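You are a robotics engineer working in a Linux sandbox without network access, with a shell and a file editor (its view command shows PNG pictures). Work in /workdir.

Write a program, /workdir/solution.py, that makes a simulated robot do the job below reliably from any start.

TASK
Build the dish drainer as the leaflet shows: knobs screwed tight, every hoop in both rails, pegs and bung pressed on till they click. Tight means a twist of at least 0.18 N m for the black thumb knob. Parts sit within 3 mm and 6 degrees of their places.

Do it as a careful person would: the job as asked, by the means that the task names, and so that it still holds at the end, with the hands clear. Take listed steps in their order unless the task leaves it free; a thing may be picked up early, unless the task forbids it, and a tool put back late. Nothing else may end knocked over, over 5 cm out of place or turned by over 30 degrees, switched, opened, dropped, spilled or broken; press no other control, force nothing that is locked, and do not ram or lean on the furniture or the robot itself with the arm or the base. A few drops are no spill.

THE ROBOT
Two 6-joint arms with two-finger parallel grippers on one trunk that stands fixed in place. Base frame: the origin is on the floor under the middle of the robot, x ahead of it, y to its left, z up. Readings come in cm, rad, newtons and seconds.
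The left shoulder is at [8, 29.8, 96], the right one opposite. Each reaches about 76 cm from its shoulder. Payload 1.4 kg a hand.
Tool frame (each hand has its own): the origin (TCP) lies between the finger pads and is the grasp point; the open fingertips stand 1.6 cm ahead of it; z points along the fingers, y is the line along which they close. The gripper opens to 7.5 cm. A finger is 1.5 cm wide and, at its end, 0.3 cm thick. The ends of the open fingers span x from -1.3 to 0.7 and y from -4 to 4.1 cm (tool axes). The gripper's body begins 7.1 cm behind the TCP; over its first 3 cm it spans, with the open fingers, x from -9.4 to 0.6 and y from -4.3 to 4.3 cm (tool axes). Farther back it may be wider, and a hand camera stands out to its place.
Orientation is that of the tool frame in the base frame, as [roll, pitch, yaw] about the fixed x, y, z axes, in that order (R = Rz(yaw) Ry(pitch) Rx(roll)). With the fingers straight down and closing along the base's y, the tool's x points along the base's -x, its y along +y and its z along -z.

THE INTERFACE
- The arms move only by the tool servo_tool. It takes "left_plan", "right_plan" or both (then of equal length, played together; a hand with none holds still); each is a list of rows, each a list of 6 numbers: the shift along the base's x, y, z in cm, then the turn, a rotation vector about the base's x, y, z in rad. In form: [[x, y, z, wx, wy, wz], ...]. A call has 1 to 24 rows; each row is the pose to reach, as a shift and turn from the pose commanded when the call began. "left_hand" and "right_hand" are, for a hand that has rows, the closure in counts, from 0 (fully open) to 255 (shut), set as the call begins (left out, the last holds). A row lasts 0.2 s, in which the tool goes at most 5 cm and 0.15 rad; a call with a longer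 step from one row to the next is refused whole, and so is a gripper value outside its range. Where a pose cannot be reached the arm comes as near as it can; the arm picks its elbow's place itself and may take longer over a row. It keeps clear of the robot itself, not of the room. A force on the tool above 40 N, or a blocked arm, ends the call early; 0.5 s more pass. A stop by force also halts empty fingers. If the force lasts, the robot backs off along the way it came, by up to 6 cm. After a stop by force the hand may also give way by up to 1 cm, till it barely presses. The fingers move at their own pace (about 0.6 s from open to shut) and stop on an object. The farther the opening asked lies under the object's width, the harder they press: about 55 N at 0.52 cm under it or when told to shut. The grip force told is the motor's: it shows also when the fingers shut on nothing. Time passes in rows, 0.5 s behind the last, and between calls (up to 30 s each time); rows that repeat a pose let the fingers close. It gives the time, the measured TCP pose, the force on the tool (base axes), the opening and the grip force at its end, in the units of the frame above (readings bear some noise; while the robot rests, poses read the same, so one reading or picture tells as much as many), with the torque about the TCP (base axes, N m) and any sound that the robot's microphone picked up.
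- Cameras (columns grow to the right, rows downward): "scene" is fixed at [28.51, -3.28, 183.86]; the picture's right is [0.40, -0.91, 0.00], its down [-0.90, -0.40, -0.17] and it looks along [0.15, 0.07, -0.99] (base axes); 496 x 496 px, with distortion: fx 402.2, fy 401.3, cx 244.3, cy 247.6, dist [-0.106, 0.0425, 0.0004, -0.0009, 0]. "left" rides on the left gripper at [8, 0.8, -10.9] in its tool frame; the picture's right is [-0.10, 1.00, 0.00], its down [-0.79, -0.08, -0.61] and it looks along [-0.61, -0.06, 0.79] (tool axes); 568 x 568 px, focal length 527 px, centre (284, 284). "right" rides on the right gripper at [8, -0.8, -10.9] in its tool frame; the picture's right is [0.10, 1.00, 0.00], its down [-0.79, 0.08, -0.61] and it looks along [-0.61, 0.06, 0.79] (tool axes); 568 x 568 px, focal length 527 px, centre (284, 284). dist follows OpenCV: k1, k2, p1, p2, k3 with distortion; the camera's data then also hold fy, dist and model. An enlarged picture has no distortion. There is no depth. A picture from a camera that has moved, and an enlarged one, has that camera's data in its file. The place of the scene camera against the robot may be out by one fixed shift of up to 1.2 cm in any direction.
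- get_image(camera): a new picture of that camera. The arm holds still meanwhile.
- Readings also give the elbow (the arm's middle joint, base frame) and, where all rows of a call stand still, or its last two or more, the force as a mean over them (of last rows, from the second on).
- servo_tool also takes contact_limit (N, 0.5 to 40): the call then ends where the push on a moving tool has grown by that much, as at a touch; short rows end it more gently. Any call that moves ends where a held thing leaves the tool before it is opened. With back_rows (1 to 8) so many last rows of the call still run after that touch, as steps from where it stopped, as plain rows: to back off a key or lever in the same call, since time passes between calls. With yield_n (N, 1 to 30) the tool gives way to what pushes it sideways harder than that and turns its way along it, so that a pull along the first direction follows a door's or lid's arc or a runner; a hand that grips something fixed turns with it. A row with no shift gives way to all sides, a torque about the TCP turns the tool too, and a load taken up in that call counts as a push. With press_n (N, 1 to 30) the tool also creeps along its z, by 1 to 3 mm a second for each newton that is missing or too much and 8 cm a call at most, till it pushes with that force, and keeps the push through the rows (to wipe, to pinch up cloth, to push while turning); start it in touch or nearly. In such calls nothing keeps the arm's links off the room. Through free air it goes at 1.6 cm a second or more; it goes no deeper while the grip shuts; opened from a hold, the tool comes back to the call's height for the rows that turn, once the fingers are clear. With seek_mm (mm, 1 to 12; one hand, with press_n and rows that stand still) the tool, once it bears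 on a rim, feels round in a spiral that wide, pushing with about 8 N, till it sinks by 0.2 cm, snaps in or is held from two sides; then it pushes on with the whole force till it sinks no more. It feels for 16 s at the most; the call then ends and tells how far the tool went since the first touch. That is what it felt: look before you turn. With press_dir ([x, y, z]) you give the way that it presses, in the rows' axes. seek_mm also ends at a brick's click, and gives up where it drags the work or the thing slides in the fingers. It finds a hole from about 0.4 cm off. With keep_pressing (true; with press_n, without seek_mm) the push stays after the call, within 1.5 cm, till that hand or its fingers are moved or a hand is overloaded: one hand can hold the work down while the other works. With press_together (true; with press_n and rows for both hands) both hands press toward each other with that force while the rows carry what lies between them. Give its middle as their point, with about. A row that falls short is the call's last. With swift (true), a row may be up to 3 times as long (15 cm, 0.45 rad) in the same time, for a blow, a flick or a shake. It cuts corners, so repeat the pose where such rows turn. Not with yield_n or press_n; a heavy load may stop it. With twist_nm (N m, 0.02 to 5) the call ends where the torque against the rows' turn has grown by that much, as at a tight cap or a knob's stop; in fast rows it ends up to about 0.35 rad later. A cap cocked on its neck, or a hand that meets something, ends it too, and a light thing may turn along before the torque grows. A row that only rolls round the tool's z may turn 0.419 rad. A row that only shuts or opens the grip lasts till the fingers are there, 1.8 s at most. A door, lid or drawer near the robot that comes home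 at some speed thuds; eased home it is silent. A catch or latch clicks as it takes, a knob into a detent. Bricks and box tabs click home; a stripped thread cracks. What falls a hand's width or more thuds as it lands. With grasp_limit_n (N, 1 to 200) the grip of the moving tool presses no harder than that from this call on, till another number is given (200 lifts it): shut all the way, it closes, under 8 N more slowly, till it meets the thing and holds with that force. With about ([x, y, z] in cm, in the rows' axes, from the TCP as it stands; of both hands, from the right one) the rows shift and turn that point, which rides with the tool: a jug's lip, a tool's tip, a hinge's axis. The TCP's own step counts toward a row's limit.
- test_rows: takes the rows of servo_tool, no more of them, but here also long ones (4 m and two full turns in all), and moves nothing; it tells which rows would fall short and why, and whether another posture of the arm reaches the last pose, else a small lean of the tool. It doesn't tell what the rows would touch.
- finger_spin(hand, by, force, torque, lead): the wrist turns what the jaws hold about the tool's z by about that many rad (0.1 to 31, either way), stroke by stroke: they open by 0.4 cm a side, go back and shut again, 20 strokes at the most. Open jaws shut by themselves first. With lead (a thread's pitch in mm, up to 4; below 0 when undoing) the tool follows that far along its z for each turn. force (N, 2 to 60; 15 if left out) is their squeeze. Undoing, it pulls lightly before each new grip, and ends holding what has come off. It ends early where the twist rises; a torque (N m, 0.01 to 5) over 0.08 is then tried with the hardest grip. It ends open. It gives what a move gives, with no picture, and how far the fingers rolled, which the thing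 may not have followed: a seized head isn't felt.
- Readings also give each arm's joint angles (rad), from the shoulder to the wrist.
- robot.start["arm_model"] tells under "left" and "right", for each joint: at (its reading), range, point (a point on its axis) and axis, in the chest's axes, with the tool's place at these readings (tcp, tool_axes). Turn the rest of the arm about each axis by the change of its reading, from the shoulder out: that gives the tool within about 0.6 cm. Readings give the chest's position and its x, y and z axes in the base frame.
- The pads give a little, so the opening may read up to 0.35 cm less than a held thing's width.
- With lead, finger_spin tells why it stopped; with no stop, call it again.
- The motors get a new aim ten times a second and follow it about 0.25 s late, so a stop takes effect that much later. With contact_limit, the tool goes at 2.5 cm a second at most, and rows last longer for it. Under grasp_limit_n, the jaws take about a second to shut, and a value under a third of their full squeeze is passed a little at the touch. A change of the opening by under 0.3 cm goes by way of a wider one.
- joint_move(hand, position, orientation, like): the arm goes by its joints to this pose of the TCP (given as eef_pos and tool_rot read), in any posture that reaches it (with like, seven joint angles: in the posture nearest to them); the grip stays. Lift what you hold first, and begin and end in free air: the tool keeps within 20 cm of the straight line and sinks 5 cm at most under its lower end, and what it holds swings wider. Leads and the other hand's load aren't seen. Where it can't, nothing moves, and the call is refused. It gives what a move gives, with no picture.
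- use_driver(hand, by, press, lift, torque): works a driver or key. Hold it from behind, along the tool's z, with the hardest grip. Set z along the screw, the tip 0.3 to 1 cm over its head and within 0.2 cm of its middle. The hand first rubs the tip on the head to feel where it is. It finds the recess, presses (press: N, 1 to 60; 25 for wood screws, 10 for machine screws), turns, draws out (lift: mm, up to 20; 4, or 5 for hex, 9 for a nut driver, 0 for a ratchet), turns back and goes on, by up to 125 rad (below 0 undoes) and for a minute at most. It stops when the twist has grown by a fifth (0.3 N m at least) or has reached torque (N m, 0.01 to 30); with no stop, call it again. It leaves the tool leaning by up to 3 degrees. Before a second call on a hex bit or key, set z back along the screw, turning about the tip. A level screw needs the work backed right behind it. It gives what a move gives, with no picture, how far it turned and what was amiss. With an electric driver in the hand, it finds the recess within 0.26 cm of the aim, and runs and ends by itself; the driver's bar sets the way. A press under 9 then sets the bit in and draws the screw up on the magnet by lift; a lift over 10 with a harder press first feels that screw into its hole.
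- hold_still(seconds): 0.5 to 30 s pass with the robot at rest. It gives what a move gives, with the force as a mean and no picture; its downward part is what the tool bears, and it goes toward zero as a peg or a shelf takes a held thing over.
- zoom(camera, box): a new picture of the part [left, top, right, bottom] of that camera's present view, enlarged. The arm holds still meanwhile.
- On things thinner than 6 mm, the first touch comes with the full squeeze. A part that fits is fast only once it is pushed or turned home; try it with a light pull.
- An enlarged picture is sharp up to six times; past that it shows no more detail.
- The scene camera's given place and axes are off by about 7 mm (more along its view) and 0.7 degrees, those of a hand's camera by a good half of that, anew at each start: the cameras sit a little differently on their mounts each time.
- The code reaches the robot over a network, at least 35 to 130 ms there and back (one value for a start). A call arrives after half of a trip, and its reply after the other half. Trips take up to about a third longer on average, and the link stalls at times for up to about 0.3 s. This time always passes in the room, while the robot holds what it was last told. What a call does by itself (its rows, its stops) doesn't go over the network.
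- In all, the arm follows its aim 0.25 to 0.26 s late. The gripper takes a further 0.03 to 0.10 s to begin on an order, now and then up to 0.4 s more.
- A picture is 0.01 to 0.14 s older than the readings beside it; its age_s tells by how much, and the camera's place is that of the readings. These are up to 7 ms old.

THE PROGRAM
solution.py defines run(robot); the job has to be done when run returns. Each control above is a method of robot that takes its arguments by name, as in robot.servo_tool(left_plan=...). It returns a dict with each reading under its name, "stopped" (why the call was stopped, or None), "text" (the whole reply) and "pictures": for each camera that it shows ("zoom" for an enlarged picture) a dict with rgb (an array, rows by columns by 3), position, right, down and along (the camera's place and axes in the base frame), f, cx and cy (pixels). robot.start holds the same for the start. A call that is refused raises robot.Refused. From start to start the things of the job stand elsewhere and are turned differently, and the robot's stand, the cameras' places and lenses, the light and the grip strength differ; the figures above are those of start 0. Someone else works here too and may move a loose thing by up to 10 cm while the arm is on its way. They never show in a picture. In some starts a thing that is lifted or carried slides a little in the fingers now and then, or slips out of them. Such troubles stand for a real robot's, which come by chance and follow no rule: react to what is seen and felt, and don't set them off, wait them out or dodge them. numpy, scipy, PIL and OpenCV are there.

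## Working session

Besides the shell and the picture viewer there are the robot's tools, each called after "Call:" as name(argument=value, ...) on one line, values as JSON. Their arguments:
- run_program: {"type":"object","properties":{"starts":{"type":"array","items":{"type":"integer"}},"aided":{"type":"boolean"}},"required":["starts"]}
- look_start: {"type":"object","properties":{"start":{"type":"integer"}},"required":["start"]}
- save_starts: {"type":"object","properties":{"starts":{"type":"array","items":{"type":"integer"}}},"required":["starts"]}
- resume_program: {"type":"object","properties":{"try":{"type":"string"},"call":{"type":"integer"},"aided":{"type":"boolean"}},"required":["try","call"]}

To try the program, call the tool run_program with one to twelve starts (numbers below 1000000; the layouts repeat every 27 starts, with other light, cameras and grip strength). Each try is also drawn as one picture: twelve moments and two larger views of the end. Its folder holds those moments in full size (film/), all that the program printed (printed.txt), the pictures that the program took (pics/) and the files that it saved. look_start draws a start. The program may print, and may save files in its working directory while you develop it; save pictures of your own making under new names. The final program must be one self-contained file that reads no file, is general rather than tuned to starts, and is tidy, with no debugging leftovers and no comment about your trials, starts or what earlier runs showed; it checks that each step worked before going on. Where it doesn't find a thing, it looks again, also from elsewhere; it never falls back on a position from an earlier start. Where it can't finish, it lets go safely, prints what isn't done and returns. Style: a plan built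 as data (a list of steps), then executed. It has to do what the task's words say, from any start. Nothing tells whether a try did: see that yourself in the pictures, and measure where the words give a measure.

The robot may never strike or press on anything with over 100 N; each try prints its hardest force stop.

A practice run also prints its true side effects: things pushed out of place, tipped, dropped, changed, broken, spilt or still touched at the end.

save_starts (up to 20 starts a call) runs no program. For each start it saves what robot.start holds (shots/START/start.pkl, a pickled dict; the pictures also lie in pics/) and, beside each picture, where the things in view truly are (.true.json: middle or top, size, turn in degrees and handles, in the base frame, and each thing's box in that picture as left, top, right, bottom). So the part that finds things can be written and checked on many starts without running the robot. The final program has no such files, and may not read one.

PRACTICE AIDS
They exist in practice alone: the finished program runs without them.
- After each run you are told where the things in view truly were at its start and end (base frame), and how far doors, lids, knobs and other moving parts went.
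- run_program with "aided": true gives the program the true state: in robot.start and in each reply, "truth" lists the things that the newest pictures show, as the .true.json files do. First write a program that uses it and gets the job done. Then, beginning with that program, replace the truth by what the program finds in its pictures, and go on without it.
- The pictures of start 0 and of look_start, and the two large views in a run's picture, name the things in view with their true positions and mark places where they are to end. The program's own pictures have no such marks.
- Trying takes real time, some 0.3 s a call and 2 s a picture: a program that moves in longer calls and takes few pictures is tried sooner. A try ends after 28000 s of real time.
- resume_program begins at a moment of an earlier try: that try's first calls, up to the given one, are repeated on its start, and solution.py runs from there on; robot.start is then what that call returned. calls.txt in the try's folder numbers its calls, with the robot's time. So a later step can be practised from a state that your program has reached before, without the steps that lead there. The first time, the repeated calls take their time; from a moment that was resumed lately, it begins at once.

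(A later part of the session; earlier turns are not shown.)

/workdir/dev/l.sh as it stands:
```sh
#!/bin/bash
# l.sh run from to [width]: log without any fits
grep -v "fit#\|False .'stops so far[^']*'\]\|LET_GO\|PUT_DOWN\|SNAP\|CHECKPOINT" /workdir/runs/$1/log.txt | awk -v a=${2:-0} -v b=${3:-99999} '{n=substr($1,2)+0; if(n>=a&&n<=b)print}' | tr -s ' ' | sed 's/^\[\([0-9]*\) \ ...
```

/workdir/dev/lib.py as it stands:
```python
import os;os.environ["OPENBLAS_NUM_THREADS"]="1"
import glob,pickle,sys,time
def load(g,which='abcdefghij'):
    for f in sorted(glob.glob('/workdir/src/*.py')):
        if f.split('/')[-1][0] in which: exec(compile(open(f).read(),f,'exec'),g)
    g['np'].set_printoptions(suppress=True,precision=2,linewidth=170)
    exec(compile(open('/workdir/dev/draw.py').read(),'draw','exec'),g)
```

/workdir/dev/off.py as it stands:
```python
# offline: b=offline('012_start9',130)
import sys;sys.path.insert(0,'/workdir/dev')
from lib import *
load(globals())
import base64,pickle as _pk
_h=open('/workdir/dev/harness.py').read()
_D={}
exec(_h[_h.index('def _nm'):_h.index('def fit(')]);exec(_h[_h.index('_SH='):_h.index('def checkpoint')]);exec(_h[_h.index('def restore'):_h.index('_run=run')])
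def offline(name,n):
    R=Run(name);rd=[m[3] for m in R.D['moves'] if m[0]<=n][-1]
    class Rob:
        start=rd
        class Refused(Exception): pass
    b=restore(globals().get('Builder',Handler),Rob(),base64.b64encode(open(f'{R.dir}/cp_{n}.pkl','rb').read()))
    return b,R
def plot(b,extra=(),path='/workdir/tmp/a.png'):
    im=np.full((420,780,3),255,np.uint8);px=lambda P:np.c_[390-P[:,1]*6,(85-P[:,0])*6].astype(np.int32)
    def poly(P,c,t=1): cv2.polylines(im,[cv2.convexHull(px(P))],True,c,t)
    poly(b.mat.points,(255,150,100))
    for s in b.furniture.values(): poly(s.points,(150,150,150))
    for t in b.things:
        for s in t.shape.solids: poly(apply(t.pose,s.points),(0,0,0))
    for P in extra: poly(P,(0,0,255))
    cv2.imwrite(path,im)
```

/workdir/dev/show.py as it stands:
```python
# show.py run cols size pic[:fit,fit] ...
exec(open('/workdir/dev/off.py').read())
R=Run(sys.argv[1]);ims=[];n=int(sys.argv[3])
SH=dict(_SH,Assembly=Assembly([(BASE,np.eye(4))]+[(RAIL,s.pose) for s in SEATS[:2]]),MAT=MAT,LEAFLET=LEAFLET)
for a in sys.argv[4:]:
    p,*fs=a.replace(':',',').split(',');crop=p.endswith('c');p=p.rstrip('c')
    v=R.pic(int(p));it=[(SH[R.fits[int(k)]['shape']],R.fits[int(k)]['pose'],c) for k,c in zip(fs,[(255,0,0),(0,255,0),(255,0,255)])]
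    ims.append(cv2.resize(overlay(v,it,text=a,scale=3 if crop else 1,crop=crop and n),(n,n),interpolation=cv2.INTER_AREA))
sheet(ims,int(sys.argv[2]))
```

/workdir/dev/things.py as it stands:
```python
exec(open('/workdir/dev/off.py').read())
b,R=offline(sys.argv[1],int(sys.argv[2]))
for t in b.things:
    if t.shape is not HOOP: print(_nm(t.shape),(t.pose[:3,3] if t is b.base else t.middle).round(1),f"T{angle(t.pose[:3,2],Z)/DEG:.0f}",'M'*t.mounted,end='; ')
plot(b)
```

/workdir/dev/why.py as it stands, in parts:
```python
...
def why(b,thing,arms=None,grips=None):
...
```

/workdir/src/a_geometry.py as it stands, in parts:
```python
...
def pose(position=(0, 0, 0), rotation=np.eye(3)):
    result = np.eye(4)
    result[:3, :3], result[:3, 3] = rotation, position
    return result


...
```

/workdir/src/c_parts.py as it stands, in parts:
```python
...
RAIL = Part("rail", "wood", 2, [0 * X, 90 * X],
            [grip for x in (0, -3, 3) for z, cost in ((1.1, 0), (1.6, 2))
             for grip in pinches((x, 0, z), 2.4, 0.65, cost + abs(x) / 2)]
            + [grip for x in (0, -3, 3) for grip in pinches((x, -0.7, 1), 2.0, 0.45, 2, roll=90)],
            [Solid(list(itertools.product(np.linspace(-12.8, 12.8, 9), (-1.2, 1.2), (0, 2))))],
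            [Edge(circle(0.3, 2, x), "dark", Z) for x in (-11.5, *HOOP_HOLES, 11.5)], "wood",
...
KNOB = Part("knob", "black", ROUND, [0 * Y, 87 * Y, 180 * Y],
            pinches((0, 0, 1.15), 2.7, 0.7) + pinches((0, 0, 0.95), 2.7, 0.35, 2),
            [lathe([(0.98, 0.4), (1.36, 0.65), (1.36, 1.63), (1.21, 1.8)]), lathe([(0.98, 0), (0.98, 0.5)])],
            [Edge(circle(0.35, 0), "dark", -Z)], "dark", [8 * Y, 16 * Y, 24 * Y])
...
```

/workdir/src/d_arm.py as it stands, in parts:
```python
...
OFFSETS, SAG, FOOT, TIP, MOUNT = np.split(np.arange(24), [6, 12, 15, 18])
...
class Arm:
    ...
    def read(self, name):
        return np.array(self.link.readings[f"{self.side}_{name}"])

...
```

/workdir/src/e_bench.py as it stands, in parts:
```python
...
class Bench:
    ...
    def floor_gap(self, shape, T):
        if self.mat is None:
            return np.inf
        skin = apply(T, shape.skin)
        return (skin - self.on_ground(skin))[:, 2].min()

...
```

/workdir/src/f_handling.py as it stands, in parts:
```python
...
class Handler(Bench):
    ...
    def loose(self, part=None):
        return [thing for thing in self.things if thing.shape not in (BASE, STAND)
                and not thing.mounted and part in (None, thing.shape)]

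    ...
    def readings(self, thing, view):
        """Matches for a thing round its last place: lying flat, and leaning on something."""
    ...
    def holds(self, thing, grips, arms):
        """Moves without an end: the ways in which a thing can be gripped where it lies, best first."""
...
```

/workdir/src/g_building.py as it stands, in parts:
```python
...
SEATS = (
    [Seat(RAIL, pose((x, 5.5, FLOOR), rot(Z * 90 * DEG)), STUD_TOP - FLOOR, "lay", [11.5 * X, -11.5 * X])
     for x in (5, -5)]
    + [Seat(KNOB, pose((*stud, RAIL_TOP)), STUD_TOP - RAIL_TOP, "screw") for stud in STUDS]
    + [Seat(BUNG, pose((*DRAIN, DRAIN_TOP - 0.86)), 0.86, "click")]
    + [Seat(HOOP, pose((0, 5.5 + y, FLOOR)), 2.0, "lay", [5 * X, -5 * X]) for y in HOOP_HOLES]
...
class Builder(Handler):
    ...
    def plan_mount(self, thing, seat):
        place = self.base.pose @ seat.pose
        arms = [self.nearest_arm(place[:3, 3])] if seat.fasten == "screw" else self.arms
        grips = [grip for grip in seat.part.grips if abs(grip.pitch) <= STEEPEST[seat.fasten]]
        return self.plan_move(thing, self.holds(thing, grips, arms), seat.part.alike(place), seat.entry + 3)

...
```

View /workdir/tmp/a.png

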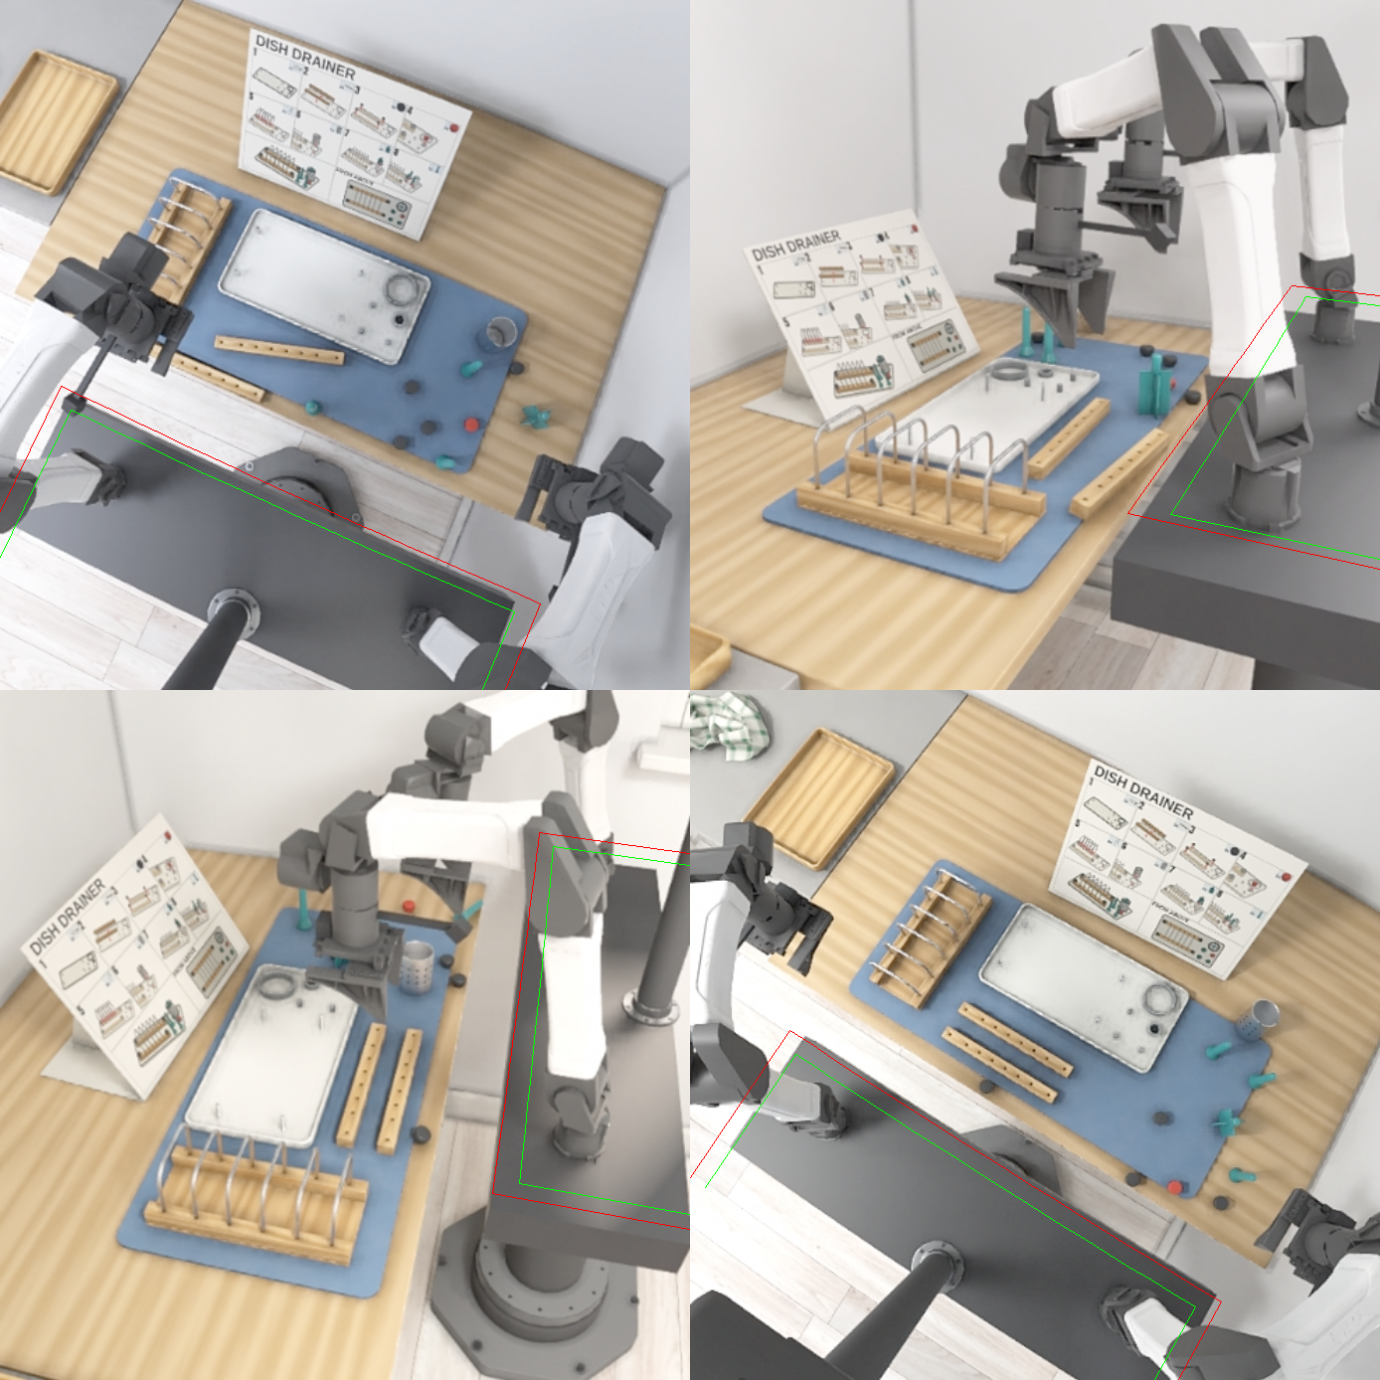

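```bash
cd /workdir && grep CHECKPOINT runs/028_start30/log.txt | tail -4; dev/l.sh 028_start30 755 813 200 | head -22; cat > tmp/q.py <<'E'
exec(open('/workdir/dev/off.py').read());exec(open('/workdir/dev/why.py').read())
b,R=offline('028_start30',813)
th=b.loose(KNOB)[0];print(th.middle,th.pose[:3,2],b.base.pose[:3,3],[a.errors[FOOT] for a in b.arms],b.table,b.mat.points.max(0),b.furniture['leaflet'].points.min(0),b.furniture['leaflet'].points.max(0))
why(b,th)
plot(b)
E
python tmp/q.py
```

```text
[645 p157 1251s] CHECKPOINT 645 mount knob 2
[748 p177 1459s] CHECKPOINT 748 mount knob 3
[812 p197 1638s] CHECKPOINT 812 mount knob 4
[813 p197 1646s] CHECKPOINT 813 take the hands away
755 p179 SET_ASIDE knob@[69.26 -16.4 74.54] T20 
755 p179 -> False
755 p179 EXAMINE bung@[59.55 -13.95 75.11] T1
757 p180 SET_ASIDE bung@[59.23 -13.28 74.97] T0 
757 p180 GRASP bung@[59.23 -13.28 74.97] T0 move(right c=4.1 g=1.50 z0=[0.67 0.22 -0.71] to [40.49 -33. 74.54] x1=[-0.61 -0.35 -0.71])
771 p183 -> True
771 p183 EXAMINE knob@[69.26 -16.4 74.54] T20
777 p185 SET_ASIDE knob@[69.19 -16.47 74.58] T22 
777 p185 -> False
777 p185 RECOVER
777 p185 CHECK_BASE
781 p186 EXAMINE knob@[69.19 -16.47 74.58] T22
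787 p188 SET_ASIDE knob@[69.21 -16.42 74.62] T23 
787 p188 -> False
787 p188 RECOVER
787 p188 CHECK_BASE
790 p189 EXAMINE knob@[69.21 -16.42 74.62] T23
795 p191 SET_ASIDE knob@[69.14 -16.53 74.69] T25 
795 p191 -> False
795 p191 RECOVER
795 p191 CHECK_BASE
798 p192 EXAMINE knob@[69.14 -16.53 74.69] T25
[ 69.53 -16.33  75.45] [ 0.4  -0.01  0.92] [40.19 12.37 75.24] [array([-0.78, -0.07, -0.5 ]), array([-1.02,  0.36,  0.37])] 74.53929869166825 [68.76 52.39 75.24] [74.37 -8.25 74.54] [ 93.49  35.04 100.84]
left {'room': 956}
    room (np.float64(-0.37), np.float64(97.5), array([ 0.96, -0.04, -0.28]), array([-0.28,  0.01, -0.96]))
right {'room': 912, 'ok': 6, 'floor': 38}
    room (np.float64(-0.18), np.float64(82.5), array([ 0.44,  0.84, -0.32]), array([-0.46, -0.1 , -0.88]))
    ok (2.0, np.float64(67.5), array([ 0.67,  0.21, -0.71]), array([-0.71, -0.07, -0.7 ]))
    floor (np.float64(-0.38), np.float64(75.0), array([ 0.78, -0.04, -0.63]), array([-0.63,  0.02, -0.78]))
```

View /workdir/tmp/a.png

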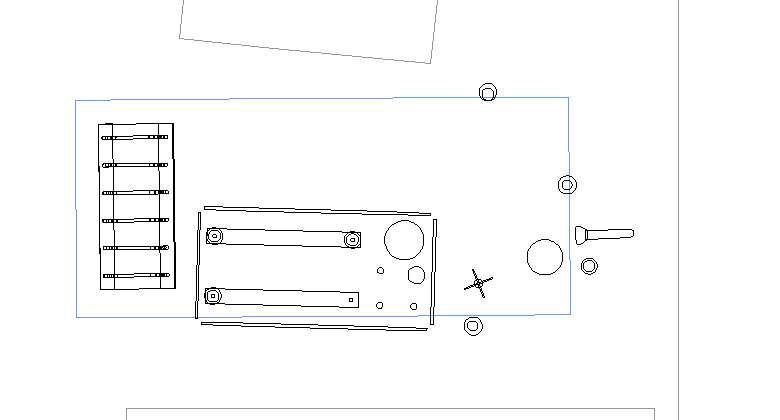

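```bash
cd /workdir && grep CHECKPOINT runs/028_start38/log.txt | tail -5; dev/l.sh 028_start38 560 800 190 | grep -v "   turn\|REGRIP\| -> " | head -60
```

```text
[281 p82 634s] CHECKPOINT 281 mount rail 2
[380 p102 858s] CHECKPOINT 380 mount knob 1
[479 p122 1074s] CHECKPOINT 479 mount knob 2
[1075 p276 2434s] CHECKPOINT 1075 mount knob 3
[1076 p276 2439s] CHECKPOINT 1076 take the hands away
561 p144 SET_ASIDE knob@[35.94 -26.67 75.75] T179 
561 p144 GRASP knob@[35.94 -26.67 75.75] T179 move(right c=9.1 g=6.25 z0=[0.39 0.69 -0.61] to [35.99 -33. 75.9] x1=[-0.3 -0.53 -0.79])
575 p147 EXAMINE knob@[36.08 -32.77 76.11] T179
581 p149 SET_ASIDE knob@[35.97 -32.64 75.99] T179 
581 p149 GRASP knob@[35.97 -32.64 75.99] T179 move(right c=9.4 g=6.25 z0=[0.48 0.62 -0.62] to [35.99 -27. 75.9] x1=[-0.3 -0.53 -0.79])
595 p152 RECOVER
595 p152 CHECK_BASE
598 p153 EXAMINE knob@[36.13 -27.01 75.93] T180
603 p155 SET_ASIDE knob@[36.08 -26.85 75.86] T179 
603 p155 GRASP knob@[36.08 -26.85 75.86] T179 move(right c=9.3 g=6.25 z0=[0.3 0.74 -0.61] to [35.99 -33. 75.9] x1=[-0.3 -0.53 -0.79])
617 p158 EXAMINE knob@[36.05 -33.05 75.91] T180
623 p160 SET_ASIDE knob@[36.05 -32.74 75.85] T179 
623 p160 GRASP knob@[36.05 -32.74 75.85] T179 move(right c=9.4 g=6.25 z0=[0.52 0.59 -0.61] to [35.99 -27. 75.9] x1=[-0.3 -0.53 -0.79])
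637 p163 EXAMINE knob@[36.04 -26.83 76.] T179
643 p165 SET_ASIDE knob@[35.94 -26.91 75.83] T179 
643 p165 GRASP knob@[35.94 -26.91 75.83] T179 move(right c=9.1 g=6.25 z0=[0.38 0.69 -0.61] to [35.99 -33. 75.9] x1=[-0.3 -0.53 -0.79])
657 p168 EXAMINE knob@[36.01 -33.14 75.89] T180
663 p170 SET_ASIDE knob@[35.9 -32.89 75.96] T179 
663 p170 GRASP knob@[35.9 -32.89 75.96] T179 move(right c=9.4 g=6.25 z0=[0.45 0.65 -0.62] to [35.99 -27. 75.9] x1=[-0.3 -0.53 -0.79])
677 p173 EXAMINE knob@[35.94 -26.83 76.1] T179
682 p175 SET_ASIDE knob@[35.84 -26.92 75.96] T179 
682 p175 GRASP knob@[35.84 -26.92 75.96] T179 move(right c=9.1 g=6.25 z0=[0.28 0.74 -0.61] to [35.99 -33. 75.9] x1=[-0.3 -0.53 -0.79])
695 p178 EXAMINE knob@[36.05 -33.03 75.89] T180
700 p180 SET_ASIDE knob@[36.04 -32.82 75.99] T179 
700 p180 GRASP knob@[36.04 -32.82 75.99] T179 move(right c=9.4 g=6.25 z0=[0.51 0.6 -0.62] to [35.99 -27. 75.9] x1=[-0.3 -0.53 -0.79])
714 p183 RECOVER
714 p183 CHECK_BASE
717 p184 EXAMINE knob@[36.01 -26.92 76.08] T179
722 p186 SET_ASIDE knob@[35.96 -26.8 75.84] T179 
722 p186 GRASP knob@[35.96 -26.8 75.84] T179 move(right c=9.2 g=6.25 z0=[0.44 0.67 -0.6] to [35.99 -33. 75.9] x1=[-0.3 -0.53 -0.79])
736 p189 EXAMINE knob@[36.1 -33.06 75.91] T180
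742 p191 SET_ASIDE knob@[36.09 -32.92 75.9] T179 
742 p191 GRASP knob@[36.09 -32.92 75.9] T179 move(right c=9.4 g=6.25 z0=[0.52 0.59 -0.61] to [35.99 -27. 75.9] x1=[-0.3 -0.53 -0.79])
756 p194 EXAMINE knob@[36.01 -27.04 75.93] T180
761 p196 SET_ASIDE knob@[35.95 -27.04 75.81] T179 
761 p196 GRASP knob@[35.95 -27.04 75.81] T179 move(right c=9.2 g=6.25 z0=[0.45 0.65 -0.61] to [35.99 -33. 75.9] x1=[-0.3 -0.53 -0.79])
775 p199 EXAMINE knob@[36.12 -33.01 76.07] T179
781 p201 SET_ASIDE knob@[36.19 -32.94 75.84] T179 
781 p201 GRASP knob@[36.19 -32.94 75.84] T179 move(right c=9.4 g=6.25 z0=[0.43 0.66 -0.62] to [35.99 -27. 75.9] x1=[-0.3 -0.53 -0.79])
795 p204 EXAMINE knob@[36.05 -27.01 76.11] T179
800 p206 SET_ASIDE knob@[35.68 -26.94 75.77] T179 
800 p206 GRASP knob@[35.68 -26.94 75.77] T179 move(right c=9.1 g=6.25 z0=[0.37 0.7 -0.61] to [35.99 -33. 75.9] x1=[-0.3 -0.53 -0.79])
```

```bash
cd /workdir && grep -l "left the tool" runs/*/log.txt | while read f; do echo $f; grep -B8 "REPLY.*left the tool" $f | grep "GRASP\|REPLY" | cut -c1-200; done; grep -c GRASP runs/02[48]*/log.txt | tr '\n' ' '; dev/l.sh 028_start33 200 330 190 | head -70
```

```text
runs/023_start9/log.txt
[671 p73 1530s] REPLY servo_tool True ['stopped in row 3 (left hand): the held thing left the tool; the commanded pose is now the measured one']
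runs/024_start4/log.txt
[125 p42 321s] GRASP rail@[39.54 12.47 75.16] T1 move(left c=4.0 g=0.00 z0=[ 0.01 -0.   -1.  ] to [43.5  51.   74.63] x1=[-1.  0. -0.])
[134 p44 338s] REPLY servo_tool True ['stopped in row 13 (left hand): the held thing left the tool; the commanded pose is now the measured one']
runs/028_start30/log.txt
[139 p46 335s] GRASP rail@[30.37 17.05 74.47] T3 move(left c=5.9 g=2.50 z0=[-0.06 -0.26 -0.96] to [46.49 60.   74.54] x1=[-0.97  0.   -0.26])
[148 p48 350s] REPLY servo_tool True ['stopped in row 1 (left hand): the held thing left the tool; the commanded pose is now the measured one']
runs/028_start33/log.txt
[237 p69 544s] GRASP rail@[26.51  6.08 74.68] T2 move(left c=3.4 g=0.50 z0=[-0.   -0.25 -0.97] to [47.23 -0.68 75.35] x1=[-0.01  0.97 -0.26])
[247 p71 566s] REPLY servo_tool True ['stopped in row 2 (left hand): the held thing left the tool; the commanded pose is now the measured one']
runs/024_start0/log.txt:14 runs/024_start1/log.txt:0 runs/024_start10/log.txt:9 runs/024_start11/log.txt:5 runs/024_start13/log.txt:15 runs/024_start16/log.txt:18 runs/024_start2/log.txt:21 runs/024_start4/log.txt:1 runs/024_start5/log.txt:26 runs/024_start6/log.txt:2 runs/024_start7/log.txt:16 runs/024_start8/log.txt:14 runs/028_start28/log.txt:12 runs/028_start29/log.txt:17 runs/028_start30/log.txt:16 runs/028_start31/log.txt:30 runs/028_start33/log.txt:18 runs/028_start34/log.txt:5 runs/028_start35/log.txt:29 runs/028_start37/log.txt:28 runs/028_start38/log.txt:41 runs/028_start4/log.txt:28 runs/028_start40/log.txt:34 runs/028_start43/log.txt:25 200 p63 PULL_BASE right [-1. -1. 0.]
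212 p64 CHECK_BASE
215 p65 PULL_BASE right [-1. -1. 0.]
227 p66 CHECK_BASE
230 p67 ===== mount rail 1
230 p67 EXAMINE rail@[26.8 7.24 74.55] T13
237 p69 GRASP rail@[26.51 6.08 74.68] T2 move(left c=3.4 g=0.50 z0=[-0. -0.25 -0.97] to [47.23 -0.68 75.35] x1=[-0.01 0.97 -0.26])
247 p71 REPLY servo_tool True ['stopped in row 2 (left hand): the held thing left the tool']
247 p71 RECOVER
248 p71 CHECK_BASE
252 p72 EXAMINE rail@[26.62 6.01 74.73] T2
262 p75 EXAMINE rail@[24.03 5.83 75.07] T93
273 p79 SET_ASIDE rail@[25.96 5.8 75.21] T88 
273 p79 GRASP rail@[25.96 5.8 75.21] T88 move(left c=11.9 g=2.50 z0=[-0.06 -0.26 -0.96] to [41.75 45.52 75.23] x1=[-0.93 0.25 0.26])
278 p81 TROUBLE in grasp the rail has moved
278 p81 RECOVER
281 p81 CHECK_BASE
284 p82 EXAMINE rail@[26.42 5.75 75.13] T88
294 p85 SET_ASIDE rail@[24.12 6.03 75.19] T90 
294 p85 GRASP rail@[24.12 6.03 75.19] T90 move(left c=5.9 g=2.00 z0=[-0.01 0. -1.] to [56.37 2.99 75.5] x1=[0. 1. -0.])
308 p88 -> True
308 p88 EXAMINE rail@[56.21 3.28 75.43] T40
311 p89 GRASP rail@[55.94 3.1 74.49] T1 move(left c=7.3 g=2.75 z0=[-0. -0.61 -0.79] to [42.23 -1.71 75.35] x1=[0. 0.79 -0.61])
324 p92 EXAMINE rail@[42.03 -1.54 75.39] T0
327 p93 GRASP rail@[42.19 -0.85 75.28] T3 move(left c=3.4 g=0.75 z0=[0.05 -0.37 -0.93] to [47.23 -0.67 75.35] x1=[-0.01 0.92 -0.38])
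```

```bash
cd /workdir && cat > dev/mv.py <<'E'
# mv.py run side from to
import pickle,sys
D=pickle.load(open(f'/workdir/runs/{sys.argv[1]}/log.pkl','rb'));s=sys.argv[2]
for m in D['moves']:
    if int(sys.argv[3])<=m[0]<=int(sys.argv[4]): r=m[3];print(m[0],m[1][:5],m[2] if m[1]!='joint_move' else '',r['time_s'],r[s+'_eef_pos'],r[s+'_tool_rot'],'w',r[s+'_gripper_width'],r[s+'_grasp_force'],'F',r[s+'_contact_force'],r.get('heard',''),'STOP' if r['stopped'] else '')
E
python dev/mv.py 028_start33 left 238 248; python dev/mv.py 028_start30 left 140 149;  python dev/mv.py 024_start4 left 128 135; python dev/mv.py 023_start9 left 666 672; python dev/show.py 028_start33 4 340 68 69 70 71 72 75 79 81
```

```text
238 servo {'left_hand': 105} 549.9 [25.42, 3.6, 96.86] [3.046, -0.307, -2.19] w 4.46 0.1 F [2.4, -0.6, 1.4]  
239 servo {} 555.4 [26.04, 7.32, 88.04] [-3.101, 0.297, 1.543] w 4.46 0.1 F [0.1, 1.4, 1.7]  
240 servo {} 557.2 [25.72, 7.82, 81.1] [-3.114, 0.305, 1.538] w 4.46 0.0 F [-1.6, -1.5, 2.2]  
242 servo {} 560.7 [25.98, 7.75, 76.72] [-3.119, 0.307, 1.534] w 4.46 0.0 F [-0.9, 0.2, 2.3]  
244 servo {} 562.0 [25.93, 7.72, 76.42] [-3.117, 0.305, 1.532] w 4.46 0.1 F [-1.0, 0.8, 3.3]  
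245 servo {'left_hand': 255} 563.1 [26.2, 7.62, 76.45] [-3.128, 0.311, 1.53] w 2.35 53.8 F [-3.3, 3.1, 1.4]  
246 servo {} 564.9 [26.35, 7.36, 80.75] [-3.133, 0.314, 1.525] w 0.01 41.5 F [0.6, 0.2, -3.6]  
247 servo {} 565.9 [26.06, 7.67, 80.98] [-3.121, 0.304, 1.529] w 0.01 41.7 F [0.9, 0.6, 2.5]  STOP
248 servo {'left_hand': 221} 567.0 [26.18, 7.46, 80.96] [-3.128, 0.309, 1.525] w 0.98 0.0 F [0.6, 0.5, 2.7]  
140 servo {'left_hand': 105} 338.2 [33.06, 32.61, 89.54] [-2.789, 0.262, 1.873] w 4.46 0.0 F [3.4, 1.0, 1.7]  
141 servo {} 341.6 [30.99, 16.99, 80.69] [-3.051, 0.251, 1.548] w 4.46 0.1 F [4.9, -2.3, -1.8]  
143 servo {} 345.0 [31.09, 17.08, 76.61] [-3.056, 0.251, 1.552] w 4.46 0.0 F [-0.7, 0.6, 1.9]  
145 servo {} 346.4 [31.04, 17.08, 76.35] [-3.061, 0.253, 1.548] w 4.41 0.1 F [2.3, -0.4, 10.3]  
146 servo {'left_hand': 255} 347.6 [31.17, 17.05, 76.28] [-3.065, 0.252, 1.546] w 2.35 53.9 F [-3.7, 2.9, 6.1]  
147 servo {} 349.3 [31.25, 16.95, 80.52] [-3.071, 0.255, 1.543] w 0.0 41.6 F [0.7, 0.5, -4.3]  
148 servo {} 350.4 [31.12, 17.07, 80.73] [-3.063, 0.251, 1.545] w 0.0 42.0 F [0.0, -0.3, 2.1]  STOP
149 servo {'left_hand': 221} 351.6 [31.17, 17.06, 80.69] [-3.065, 0.251, 1.545] w 0.97 0.2 F [0.4, 0.2, 1.6]  
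129 servo {} 330.9 [38.1, 11.63, 76.99] [-3.086, -0.026, 1.506] w 4.4 0.0 F [-0.4, -0.1, 3.7]  
131 servo {} 332.2 [38.11, 11.63, 76.69] [-3.084, -0.028, 1.506] w 4.4 0.0 F [-4.9, 2.6, 3.0]  
132 servo {'left_hand': 255} 333.4 [38.23, 11.61, 76.64] [-3.084, -0.026, 1.506] w 2.34 54.7 F [-5.5, 3.0, 1.6]  
133 servo {} 335.2 [38.31, 11.57, 80.67] [-3.086, -0.026, 1.506] w 2.34 53.9 F [0.0, 0.6, -3.9]  
134 servo {} 338.4 [45.13, 29.09, 88.88] [-3.101, -0.04, 2.274] w 0.02 39.8 F [8.3, -2.1, -0.6]  STOP
135 servo {'left_hand': 220} 339.6 [45.15, 29.03, 88.85] [-3.1, -0.038, 2.265] w 1.02 0.1 F [9.4, -1.8, 0.7]  
666 servo {} 1524.6 [49.24, 18.25, 79.73] [3.129, 0.035, -2.449] w 2.55 53.6 F [4.4, 1.2, -0.9]  
667 servo {} 1525.8 [49.44, 18.29, 79.72] [3.124, 0.04, -2.623] w 2.53 53.9 F [-3.0, 1.9, -0.2]  
668 servo {} 1527.0 [49.55, 18.26, 79.71] [3.123, 0.042, -2.737] w 2.53 53.2 F [-11.3, 4.3, -3.0]  
669 servo {} 1528.1 [49.71, 18.21, 79.77] [3.122, 0.058, -2.897] w 2.45 53.9 F [-7.7, 4.1, -1.7]  
670 servo {} 1529.3 [49.94, 18.07, 79.76] [3.119, 0.061, -3.066] w 2.27 54.0 F [-8.9, 4.0, -1.4]  
671 servo {} 1530.5 [50.59, 17.9, 79.92] [3.121, 0.084, 3.079] w 0.0 41.7 F [6.5, -1.6, 1.1]  STOP
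```

View /workdir/tmp/a.png

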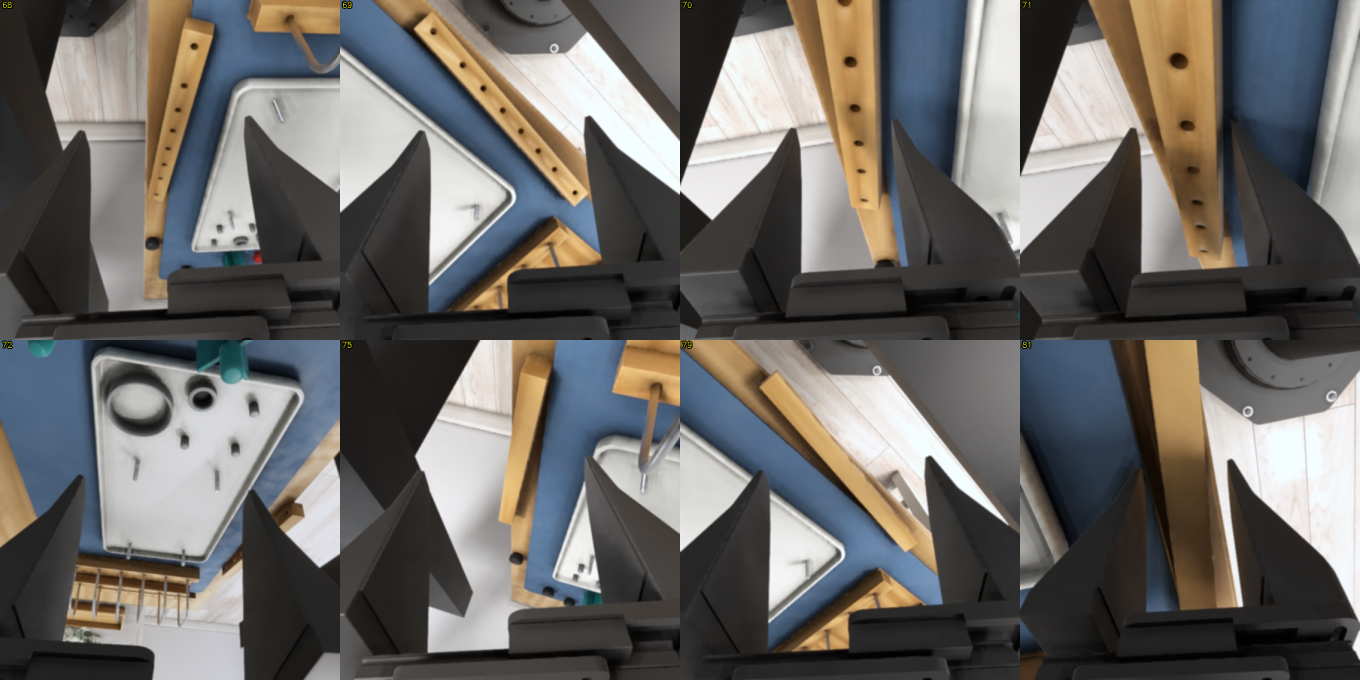

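```bash
cd /workdir && dev/l.sh 028_start33 128 232 170 | head -30; dev/l.sh 028_start33 345 440 170 | head -50; python dev/things.py 028_start33 230
```

```text
132 p48 ===== bring the base within reach
132 p48 EXAMINE rail@[36.54 -0.24 74.5] T2
134 p49 SET_ASIDE rail@[36.75 0.11 74.75] T1 
134 p49 GRASP rail@[36.75 0.11 74.75] T1 move(left c=6.1 g=0.00 z0=[0. 0.02 -1.] to [42.01 37.49 74.03] x1=[-1. 0. -0.])
149 p52 -> True
149 p52 EXAMINE divider@[29.27 -15.44 74.81] T0
155 p54 SET_ASIDE divider@[29.23 -15.1 74.73] T0 
155 p54 GRASP divider@[29.23 -15.1 74.73] T0 move(right c=2.7 g=0.25 z0=[0.12 0.06 -0.99] to [42.01 -31.51 74.73] x1=[-0.7 0.7 -0.13])
168 p57 -> True
168 p57 EXAMINE bung@[30.23 -26.27 74.69] T0
171 p58 SET_ASIDE bung@[29.84 -26.12 74.69] T0 
171 p58 GRASP bung@[29.84 -26.12 74.69] T0 move(right c=5.8 g=1.00 z0=[-0.14 -0.48 -0.87] to [48.01 -31.51 74.73] x1=[-0. -0.87 0.5])
184 p61 -> True
184 p61 PULL_BASE right [-11. -1. 0.]
197 p62 CHECK_BASE
200 p63 PULL_BASE right [-1. -1. 0.]
212 p64 CHECK_BASE
215 p65 PULL_BASE right [-1. -1. 0.]
227 p66 CHECK_BASE
230 p67 ===== mount rail 1
230 p67 EXAMINE rail@[26.8 7.24 74.55] T13
345 p98 sight [-0.07 -0.02 -0.23 -0.07 0.02 -0.2] hold [-0.31 -0.01 0.49 0.12 -1.55 0.03] F [0.6 -0.4 7.6] -0.01 
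349 p99 INSPECT rail@[47.45 -0.81 75.01] T1 v123
349 p99 -> -0.23
349 p99 ===== mount rail 2
349 p99 EXAMINE rail@[41.83 37.52 74.2] T0
353 p100 SET_ASIDE rail@[41.73 37.37 73.84] T1 
353 p100 -> False
353 p100 RECOVER
353 p100 CHECK_BASE
356 p101 EXAMINE rail@[41.73 37.37 73.84] T1
359 p102 SET_ASIDE rail@[41.68 37.24 73.89] T1 
359 p102 -> False
359 p102 RECOVER
359 p102 CHECK_BASE
362 p103 EXAMINE rail@[41.68 37.24 73.89] T1
365 p104 SET_ASIDE rail@[41.8 37.25 73.83] T0 
365 p104 -> False
365 p104 RECOVER
365 p104 CHECK_BASE
368 p105 EXAMINE rail@[41.8 37.25 73.83] T0
371 p106 SET_ASIDE rail@[41.77 37.37 73.85] T1 
371 p106 -> False
371 p106 RECOVER
371 p106 CHECK_BASE
374 p107 EXAMINE rail@[41.77 37.37 73.85] T1
379 p109 GRASP rail@[41.83 37.46 73.84] T1 move(left c=4.5 g=0.00 z0=[0. -0.02 -1.] to [37.25 -0.84 75.35] x1=[-0.01 1. -0.])
390 p112 sight [0.08 -0.46 6.29 0.08 -0.79 6.12] hold [-0.05 -0.01 0.36 -0.01 -0.01 -0.] F [-0.1 -0.9 2.2] 0.07 
392 p113 sight [0.16 -0.21 4.03 0.16 -0.34 3.9] hold [-0.05 -0.01 0.37 -0.01 0.02 -0.] F [-1.2 0.5 2.6] 0.09 
393 p113 ready [0.08 -0.11 3.74 0.08 -0.24 3.57]
394 p113 enter True [0.15 -0.07 2.48 0.15 -0.07 2.34] hold [-0.05 -0.01 0.37 -0.01 0.02 -0.] F [-0.3 1.1 1.8] 0.05 
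397 p114 sight [0.19 -0.06 -0.04 0.19 -0.04 -0.16] hold [-0.05 -0.02 0.36 -0.01 0. -0.05] F [-3.9 2.7 6.5] -0.02 
401 p115 INSPECT rail@[37.54 -0.88 75.31] T0 v139
401 p115 -> 0.09
401 p115 ===== mount knob 1
401 p115 EXAMINE knob@[25.22 -23.74 74.18] T3
404 p116 GRASP knob@[25.08 -23.88 74.18] T0 move(right c=4.6 g=0.50 z0=[0.07 0.25 -0.97] to [42.59 -0.11 75.35] x1=[-0.97 0. -0.26])
419 p119 EXAMINE knob@[42.68 -0.01 75.57] T0
422 p120 GRASP knob@[42.83 0.28 75.67] T1 move(left c=4.4 g=0.00 z0=[0.01 0.02 -1.] to [47.51 10.93 77.35] x1=[-0.01 1. -0.])
433 p123 sight [0.63 -0.07 4.14] hold [0.08 -0. 0.13 0. 0.55 -0.] F [3.7 -0.5 -0.9] 0.05 
435 p124 sight [-0.22 0.28 1.62] hold [0.07 -0. 0.13 -0. 0.57 -0.] F [11.6 -3.3 -1.2] 0.0 
436 p124 ready [-0.2 0.16 1.43]
437 p124 enter True [0.04 0.09 0.53] hold [0.07 -0. 0.13 -0. 0.57 -0.] F [-2.4 1. 2.3] 0.04 
438 p124 turn {'twist_nm': 0.25} False M [-0.31 -0.19 0.11] F [2.8 -0.9 4.3] lag 2.4 j6 -1.847
438 p124 REGRIP left 
BASE [42.3 -6.2 74.7] T0 ; hoop stand [46.  25.3 76.1] T2 ; rail [41.8 37.5 75.2] T0 ; divider [ 42.  -31.4  79.6] T0 ; peg [ 53.9 -30.3  79.4] T0 ; peg [ 59.1 -32.5  79.4] T2 ; bung [ 47.9 -31.4  75.7] T1 ; knob [ 60.5 -40.1  75.8] T3 ; peg [ 54.6 -40.7  79.2] T1 ; cup [ 54.4 -55.1  78.2] T1 ; knob [ 38.2 -42.   75.7] T4 ; knob [ 32.8 -38.2  75.6] T2 ; rail [26.6  7.2 75.5] T13 ; knob [ 25.2 -23.7  75.1] T3 ; 
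```

```bash
cd /workdir && cat > tmp/q.py <<'E'
exec(open('/workdir/dev/off.py').read());exec(open('/workdir/dev/why.py').read())
b,R=offline('028_start33',349)
th=b.loose(RAIL)[0]
for p in (100,102):
    m=max(b.readings(th,R.pic(p)));th.pose=m.pose;print(m.likeness,m.pose.round(2),b.floor_gap(RAIL,th.pose),b.mat.points.max(0))
    why(b,th,b.arms[:1])
    print(len(b.holds(th,RAIL.grips,b.arms)),b.plan_mount(th,SEATS[1]) is None,b.base.pose.round(3))
plot(b)
E
python tmp/q.py
```

```text
0.701983133277447 [[ 1.    0.01 -0.   41.73]
 [-0.01  1.    0.01 37.37]
 [ 0.   -0.01  1.   73.84]
 [ 0.    0.    0.    1.  ]] -0.20964554472431018 [63.79 35.29 74.73]
left {'room': 178, 'gap': 58, 'floor': 13, 'room up': 3}
    room (np.float64(-0.07), np.float64(67.5), array([ 0.92, -0.01, -0.38]), array([-0.38, -0.01, -0.92]))
    gap (np.float64(-0.03), np.float64(-15.0), array([-0.26, -0.01, -0.97]), array([-0.97,  0.01,  0.26]))
    floor (np.float64(-0.1), np.float64(52.5), array([ 0.79, -0.01, -0.61]), array([-0.61, -0.  , -0.79]))
    room up (np.float64(-0.0), np.float64(-22.5), array([-0.38, -0.01, -0.92]), array([-0.92,  0.01,  0.38]))
0 True [[ 1.   -0.    0.   42.54]
 [ 0.    1.   -0.   -6.36]
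 [-0.   -0.    1.   74.73]
 [ 0.    0.    0.    1.  ]]
0.6968311275688849 [[ 1.    0.    0.   41.68]
 [-0.    1.    0.01 37.24]
 [-0.   -0.01  1.   73.89]
 [ 0.    0.    0.    1.  ]] -0.1553596436368423 [63.79 35.29 74.73]
left {'room': 178, 'floor': 18, 'gap': 54, 'room up': 2}
    room (np.float64(-0.08), np.float64(67.5), array([ 0.92, -0.01, -0.38]), array([-0.38, -0.01, -0.92]))
    floor (np.float64(-0.05), np.float64(45.0), array([ 0.71, -0.01, -0.71]), array([-0.71, -0.  , -0.71]))
    gap (np.float64(-0.14), np.float64(0.0), array([-0.  , -0.01, -1.  ]), array([-1.,  0.,  0.]))
    room up (np.float64(-0.04), np.float64(-30.0), array([-0.5 , -0.01, -0.87]), array([-0.87,  0.01,  0.5 ]))
0 True [[ 1.   -0.    0.   42.54]
 [ 0.    1.   -0.   -6.36]
 [-0.   -0.    1.   74.73]
 [ 0.    0.    0.    1.  ]]
```

```bash
cd /workdir && for s in 38 40 43 35; do echo == $s; grep -B400 -m1 "TROUBLE.*knob has moved\|TROUBLE.*missed the knob" runs/028_start$s/log.txt | grep -v "fit#" | tail -4 | cut -c1-170;  grep -B5 -m1 "TROUBLE.*knob has moved\|TROUBLE.*missed the knob" runs/028_start$s/log.txt | cut -c1-150; done; grep -B12 "out of reach" runs/028_start35/log.txt | grep -v fit# | cut -c1-260
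```

```text
== 38
[281 p82 634s] ===== mount knob 1
[281 p82 634s] EXAMINE knob@[29.99 27.35 74.47] T1
[285 p83 645s] GRASP knob@[30.01 27.37 74.21] T0 move(left c=3.9 g=0.00 z0=[ 0.  0. -1.] to [41.29 17.67 76.72] x1=[ 0.06  1.   -0.  ])
[289 p84 656s] TROUBLE in grasp the knob has moved
[285 p83 645s]   fit#1260 match knob s=0.82 n=48 at [29.98 27.27 74.31] d=[-0.01  0.01 -0.01  0.17  0.4  -0.72]
[285 p83 645s] GRASP knob@[30.01 27.37 74.21] T0 move(left c=3.9 g=0.00 z0=[ 0.  0. -1.] to [41.29 17.67 76.72] x1=[ 0.06  1.   -0.  ])
[289 p84 656s]   fit#1261 match knob s=0.00 n=51 at [30.02 27.37 74.21] d=[ 0.01 -0.    0.   -0.    0.    0.  ]
[289 p84 656s]   fit#1262 match knob s=0.00 n=51 at [30.04 27.26 74.21] d=[ 0.03 -0.11  0.    0.   -0.   -0.48]
[289 p84 656s]   fit#1263 match knob s=0.00 n=51 at [30.04 27.26 74.21] d=[ 0.   -0.01  0.    0.   -0.   -0.04]
[289 p84 656s] TROUBLE in grasp the knob has moved
== 40
[636 p152 1344s]   -> True
[636 p152 1344s] EXAMINE knob@[ 42.02 -30.11  74.87] T0
[639 p153 1350s] GRASP knob@[ 41.85 -30.27  74.82] T0 move(right c=3.8 g=0.00 z0=[ 0. -0. -1.] to [38.17 -9.35 77.4 ] x1=[-0. -1. -0.])
[642 p154 1356s] TROUBLE in grasp the knob has moved
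[639 p153 1350s]   fit#1766 match knob s=0.86 n=47 at [ 42.   -30.25  74.74] d=[ 0.01  0.   -0.    0.13 -0.63 -0.04]
[639 p153 1350s] GRASP knob@[ 41.85 -30.27  74.82] T0 move(right c=3.8 g=0.00 z0=[ 0. -0. -1.] to [38.17 -9.35 77.4 ] x1=[-0. -1. -0.])
[642 p154 1356s]   fit#1767 match knob s=0.00 n=49 at [ 41.82 -30.32  74.8 ] d=[-0.03 -0.05 -0.02  0.01 -0.   -0.3 ]
[642 p154 1356s]   fit#1768 match knob s=0.00 n=49 at [ 41.79 -30.33  74.82] d=[-0.06 -0.06 -0.    0.   -0.   -0.65]
[642 p154 1356s]   fit#1769 match knob s=0.00 n=49 at [ 41.78 -30.33  74.82] d=[-0.01  0.   -0.   -0.   -0.   -0.01]
[642 p154 1356s] TROUBLE in grasp the knob has moved
== 43
[441 p116 994s] GRASP knob@[ 39.95 -29.73  73.45] T0 move(right c=2.9 g=0.50 z0=[ 0.26 -0.   -0.97] to [41.93  0.24 74.01] x1=[-0.97  0.   -0.26])
[442 p116 998s] REPLY servo_tool False ['stops so far: 1, the hardest at 40 N']
[443 p116 1001s] REPLY servo_tool False ['stops so far: 1, the hardest at 40 N']
[444 p117 1001s] TROUBLE in grasp the knob has moved
[442 p116 998s] REPLY servo_tool False ['stops so far: 1, the hardest at 40 N']
[443 p116 1001s] REPLY servo_tool False ['stops so far: 1, the hardest at 40 N']
[444 p117 1001s]   fit#1512 match knob s=0.00 n=59 at [ 39.95 -29.72  73.45] d=[-0.    0.01 -0.   -0.    0.   -0.02]
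[444 p117 1001s]   fit#1513 match knob s=0.00 n=59 at [ 39.93 -29.85  73.44] d=[-0.02 -0.12 -0.01  0.   -0.    0.53]
[444 p117 1001s]   fit#1514 match knob s=0.00 n=59 at [ 39.94 -29.85  73.44] d=[ 0.   -0.    0.    0.   -0.    0.06]
[444 p117 1001s] TROUBLE in grasp the knob has moved
== 35
[308 p86 681s] EXAMINE knob@[54.11 59.56 74.21] T47
[316 p89 701s] SET_ASIDE knob@[53.68 59.9  73.95] T46 
[316 p89 701s] GRASP knob@[53.68 59.9  73.95] T46 move(left c=10.2 g=4.00 z0=[ 0.44  0.13 -0.89] to [41.85 22.49 74.36] x1=[-0.59 -0.16 -0.79])
[323 p91 714s] TROUBLE in grasp the fingers missed the knob
[319 p90 707s]   fit#1349 match knob s=0.30 n=56 at [53.89 59.98 74.18] d=[  0.21   0.08   0.23 -10.54  -3.1   10.33]
[319 p90 707s]   fit#1350 match knob s=0.37 n=56 at [53.78 59.9  74.16] d=[-0.12 -0.08 -0.02 -1.47  0.75 -6.78]
[321 p91 710s]   fit#1351 match knob s=0.17 n=59 at [53.85 60.15 74.02] d=[-0.03  0.06 -0.01  3.47  1.01 -3.97]
[321 p91 710s]   fit#1352 match knob s=0.36 n=53 at [53.84 59.65 73.91] d=[-0.04 -0.44 -0.12  0.74  0.17 -6.82]
[321 p91 710s]   fit#1353 match knob s=0.36 n=55 at [53.81 59.65 73.91] d=[-0.03  0.01 -0.    0.51 -0.03 -0.21]
[323 p91 714s] TROUBLE in grasp the fingers missed the knob
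[655 p174 1415s]    sight  [ 0.15 -0.41  1.39] hold [ 0.28 -0.   -0.16 -0.01 -2.2  -0.  ] F [ 0.9  1.2 -4. ] 0.01 
[656 p174 1418s]    ready [ 0.02 -0.23  1.27]
[657 p174 1419s]    enter True [ 0.02 -0.1   0.74] hold [ 0.28 -0.   -0.16 -0.01 -2.2  -0.  ] F [-3.1  0.1  7.8] 0.07 
[657 p174 1419s]    turn {'twist_nm': 0.25} False M [-0.01 -0.11  0.07] F [-3.1  0.1  7.8] lag -0.0 j6 -1.885
[657 p174 1419s] REGRIP right 
[659 p174 1422s] REPLY servo_tool False ['right hand out of reach, approached as far as the arm can: row 1 (row 1: joint 6 at its end (1 is at the shoulder); short by 0.2 cm and 0.227 rad)']
[659 p174 1422s] TROUBLE in regrip the right arm was stopped: out of reach
```

```bash
cd /workdir && python dev/show.py 028_start38 2 330 83 84:1261 && cp tmp/a.png tmp/a1.png && python dev/show.py 028_start40 2 330 153 154:1767 && cp tmp/a.png tmp/a2.png && python dev/show.py 028_start43 2 330 116 117:1512 && cp tmp/a.png tmp/a3.png && python dev/show.py 028_start35 2 330 89 91:1353 && python - <<'E'
import cv2,numpy as np
a=[cv2.imread(f'/workdir/tmp/a{k}.png') for k in (1,2,3,'')]
cv2.imwrite('/workdir/tmp/a.png',np.vstack([np.hstack(a[:2]),np.hstack(a[2:])]))
E
python dev/mv.py 028_start35 right 654 661
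```

```text
654 servo {} 1415.4 [45.29, -5.36, 80.25] [3.136, 0.032, -0.616] w 2.57 56.9 F [0.9, 1.2, -4.0]  
656 servo {} 1417.7 [45.29, -5.57, 80.13] [3.135, 0.033, -0.622] w 2.57 57.3 F [5.1, 4.8, -0.2]  
657 servo {} 1419.3 [45.21, -5.67, 79.6] [3.133, 0.035, -0.621] w 2.57 57.1 F [-3.1, 0.1, 7.8]  
658 servo {'right_hand': 71} 1420.6 [45.35, -5.62, 79.33] [-3.141, 0.031, -0.621] w 5.39 0.0 F [-6.8, -4.1, 2.1]  
659 servo {'swift': True} 1421.5 [45.14, -5.7, 79.0] [3.135, 0.036, -0.48] w 5.39 0.1 F [7.7, 5.5, -1.2]  
660 joint  1422.3 [45.17, -5.63, 78.95] [3.135, 0.035, -0.468] w 5.39 0.0 F [-1.3, -1.4, -1.0]  
661 servo {} 1423.9 [45.24, -5.63, 81.14] [3.136, 0.035, -0.468] w 5.39 0.0 F [1.4, 0.2, -4.4]  
```

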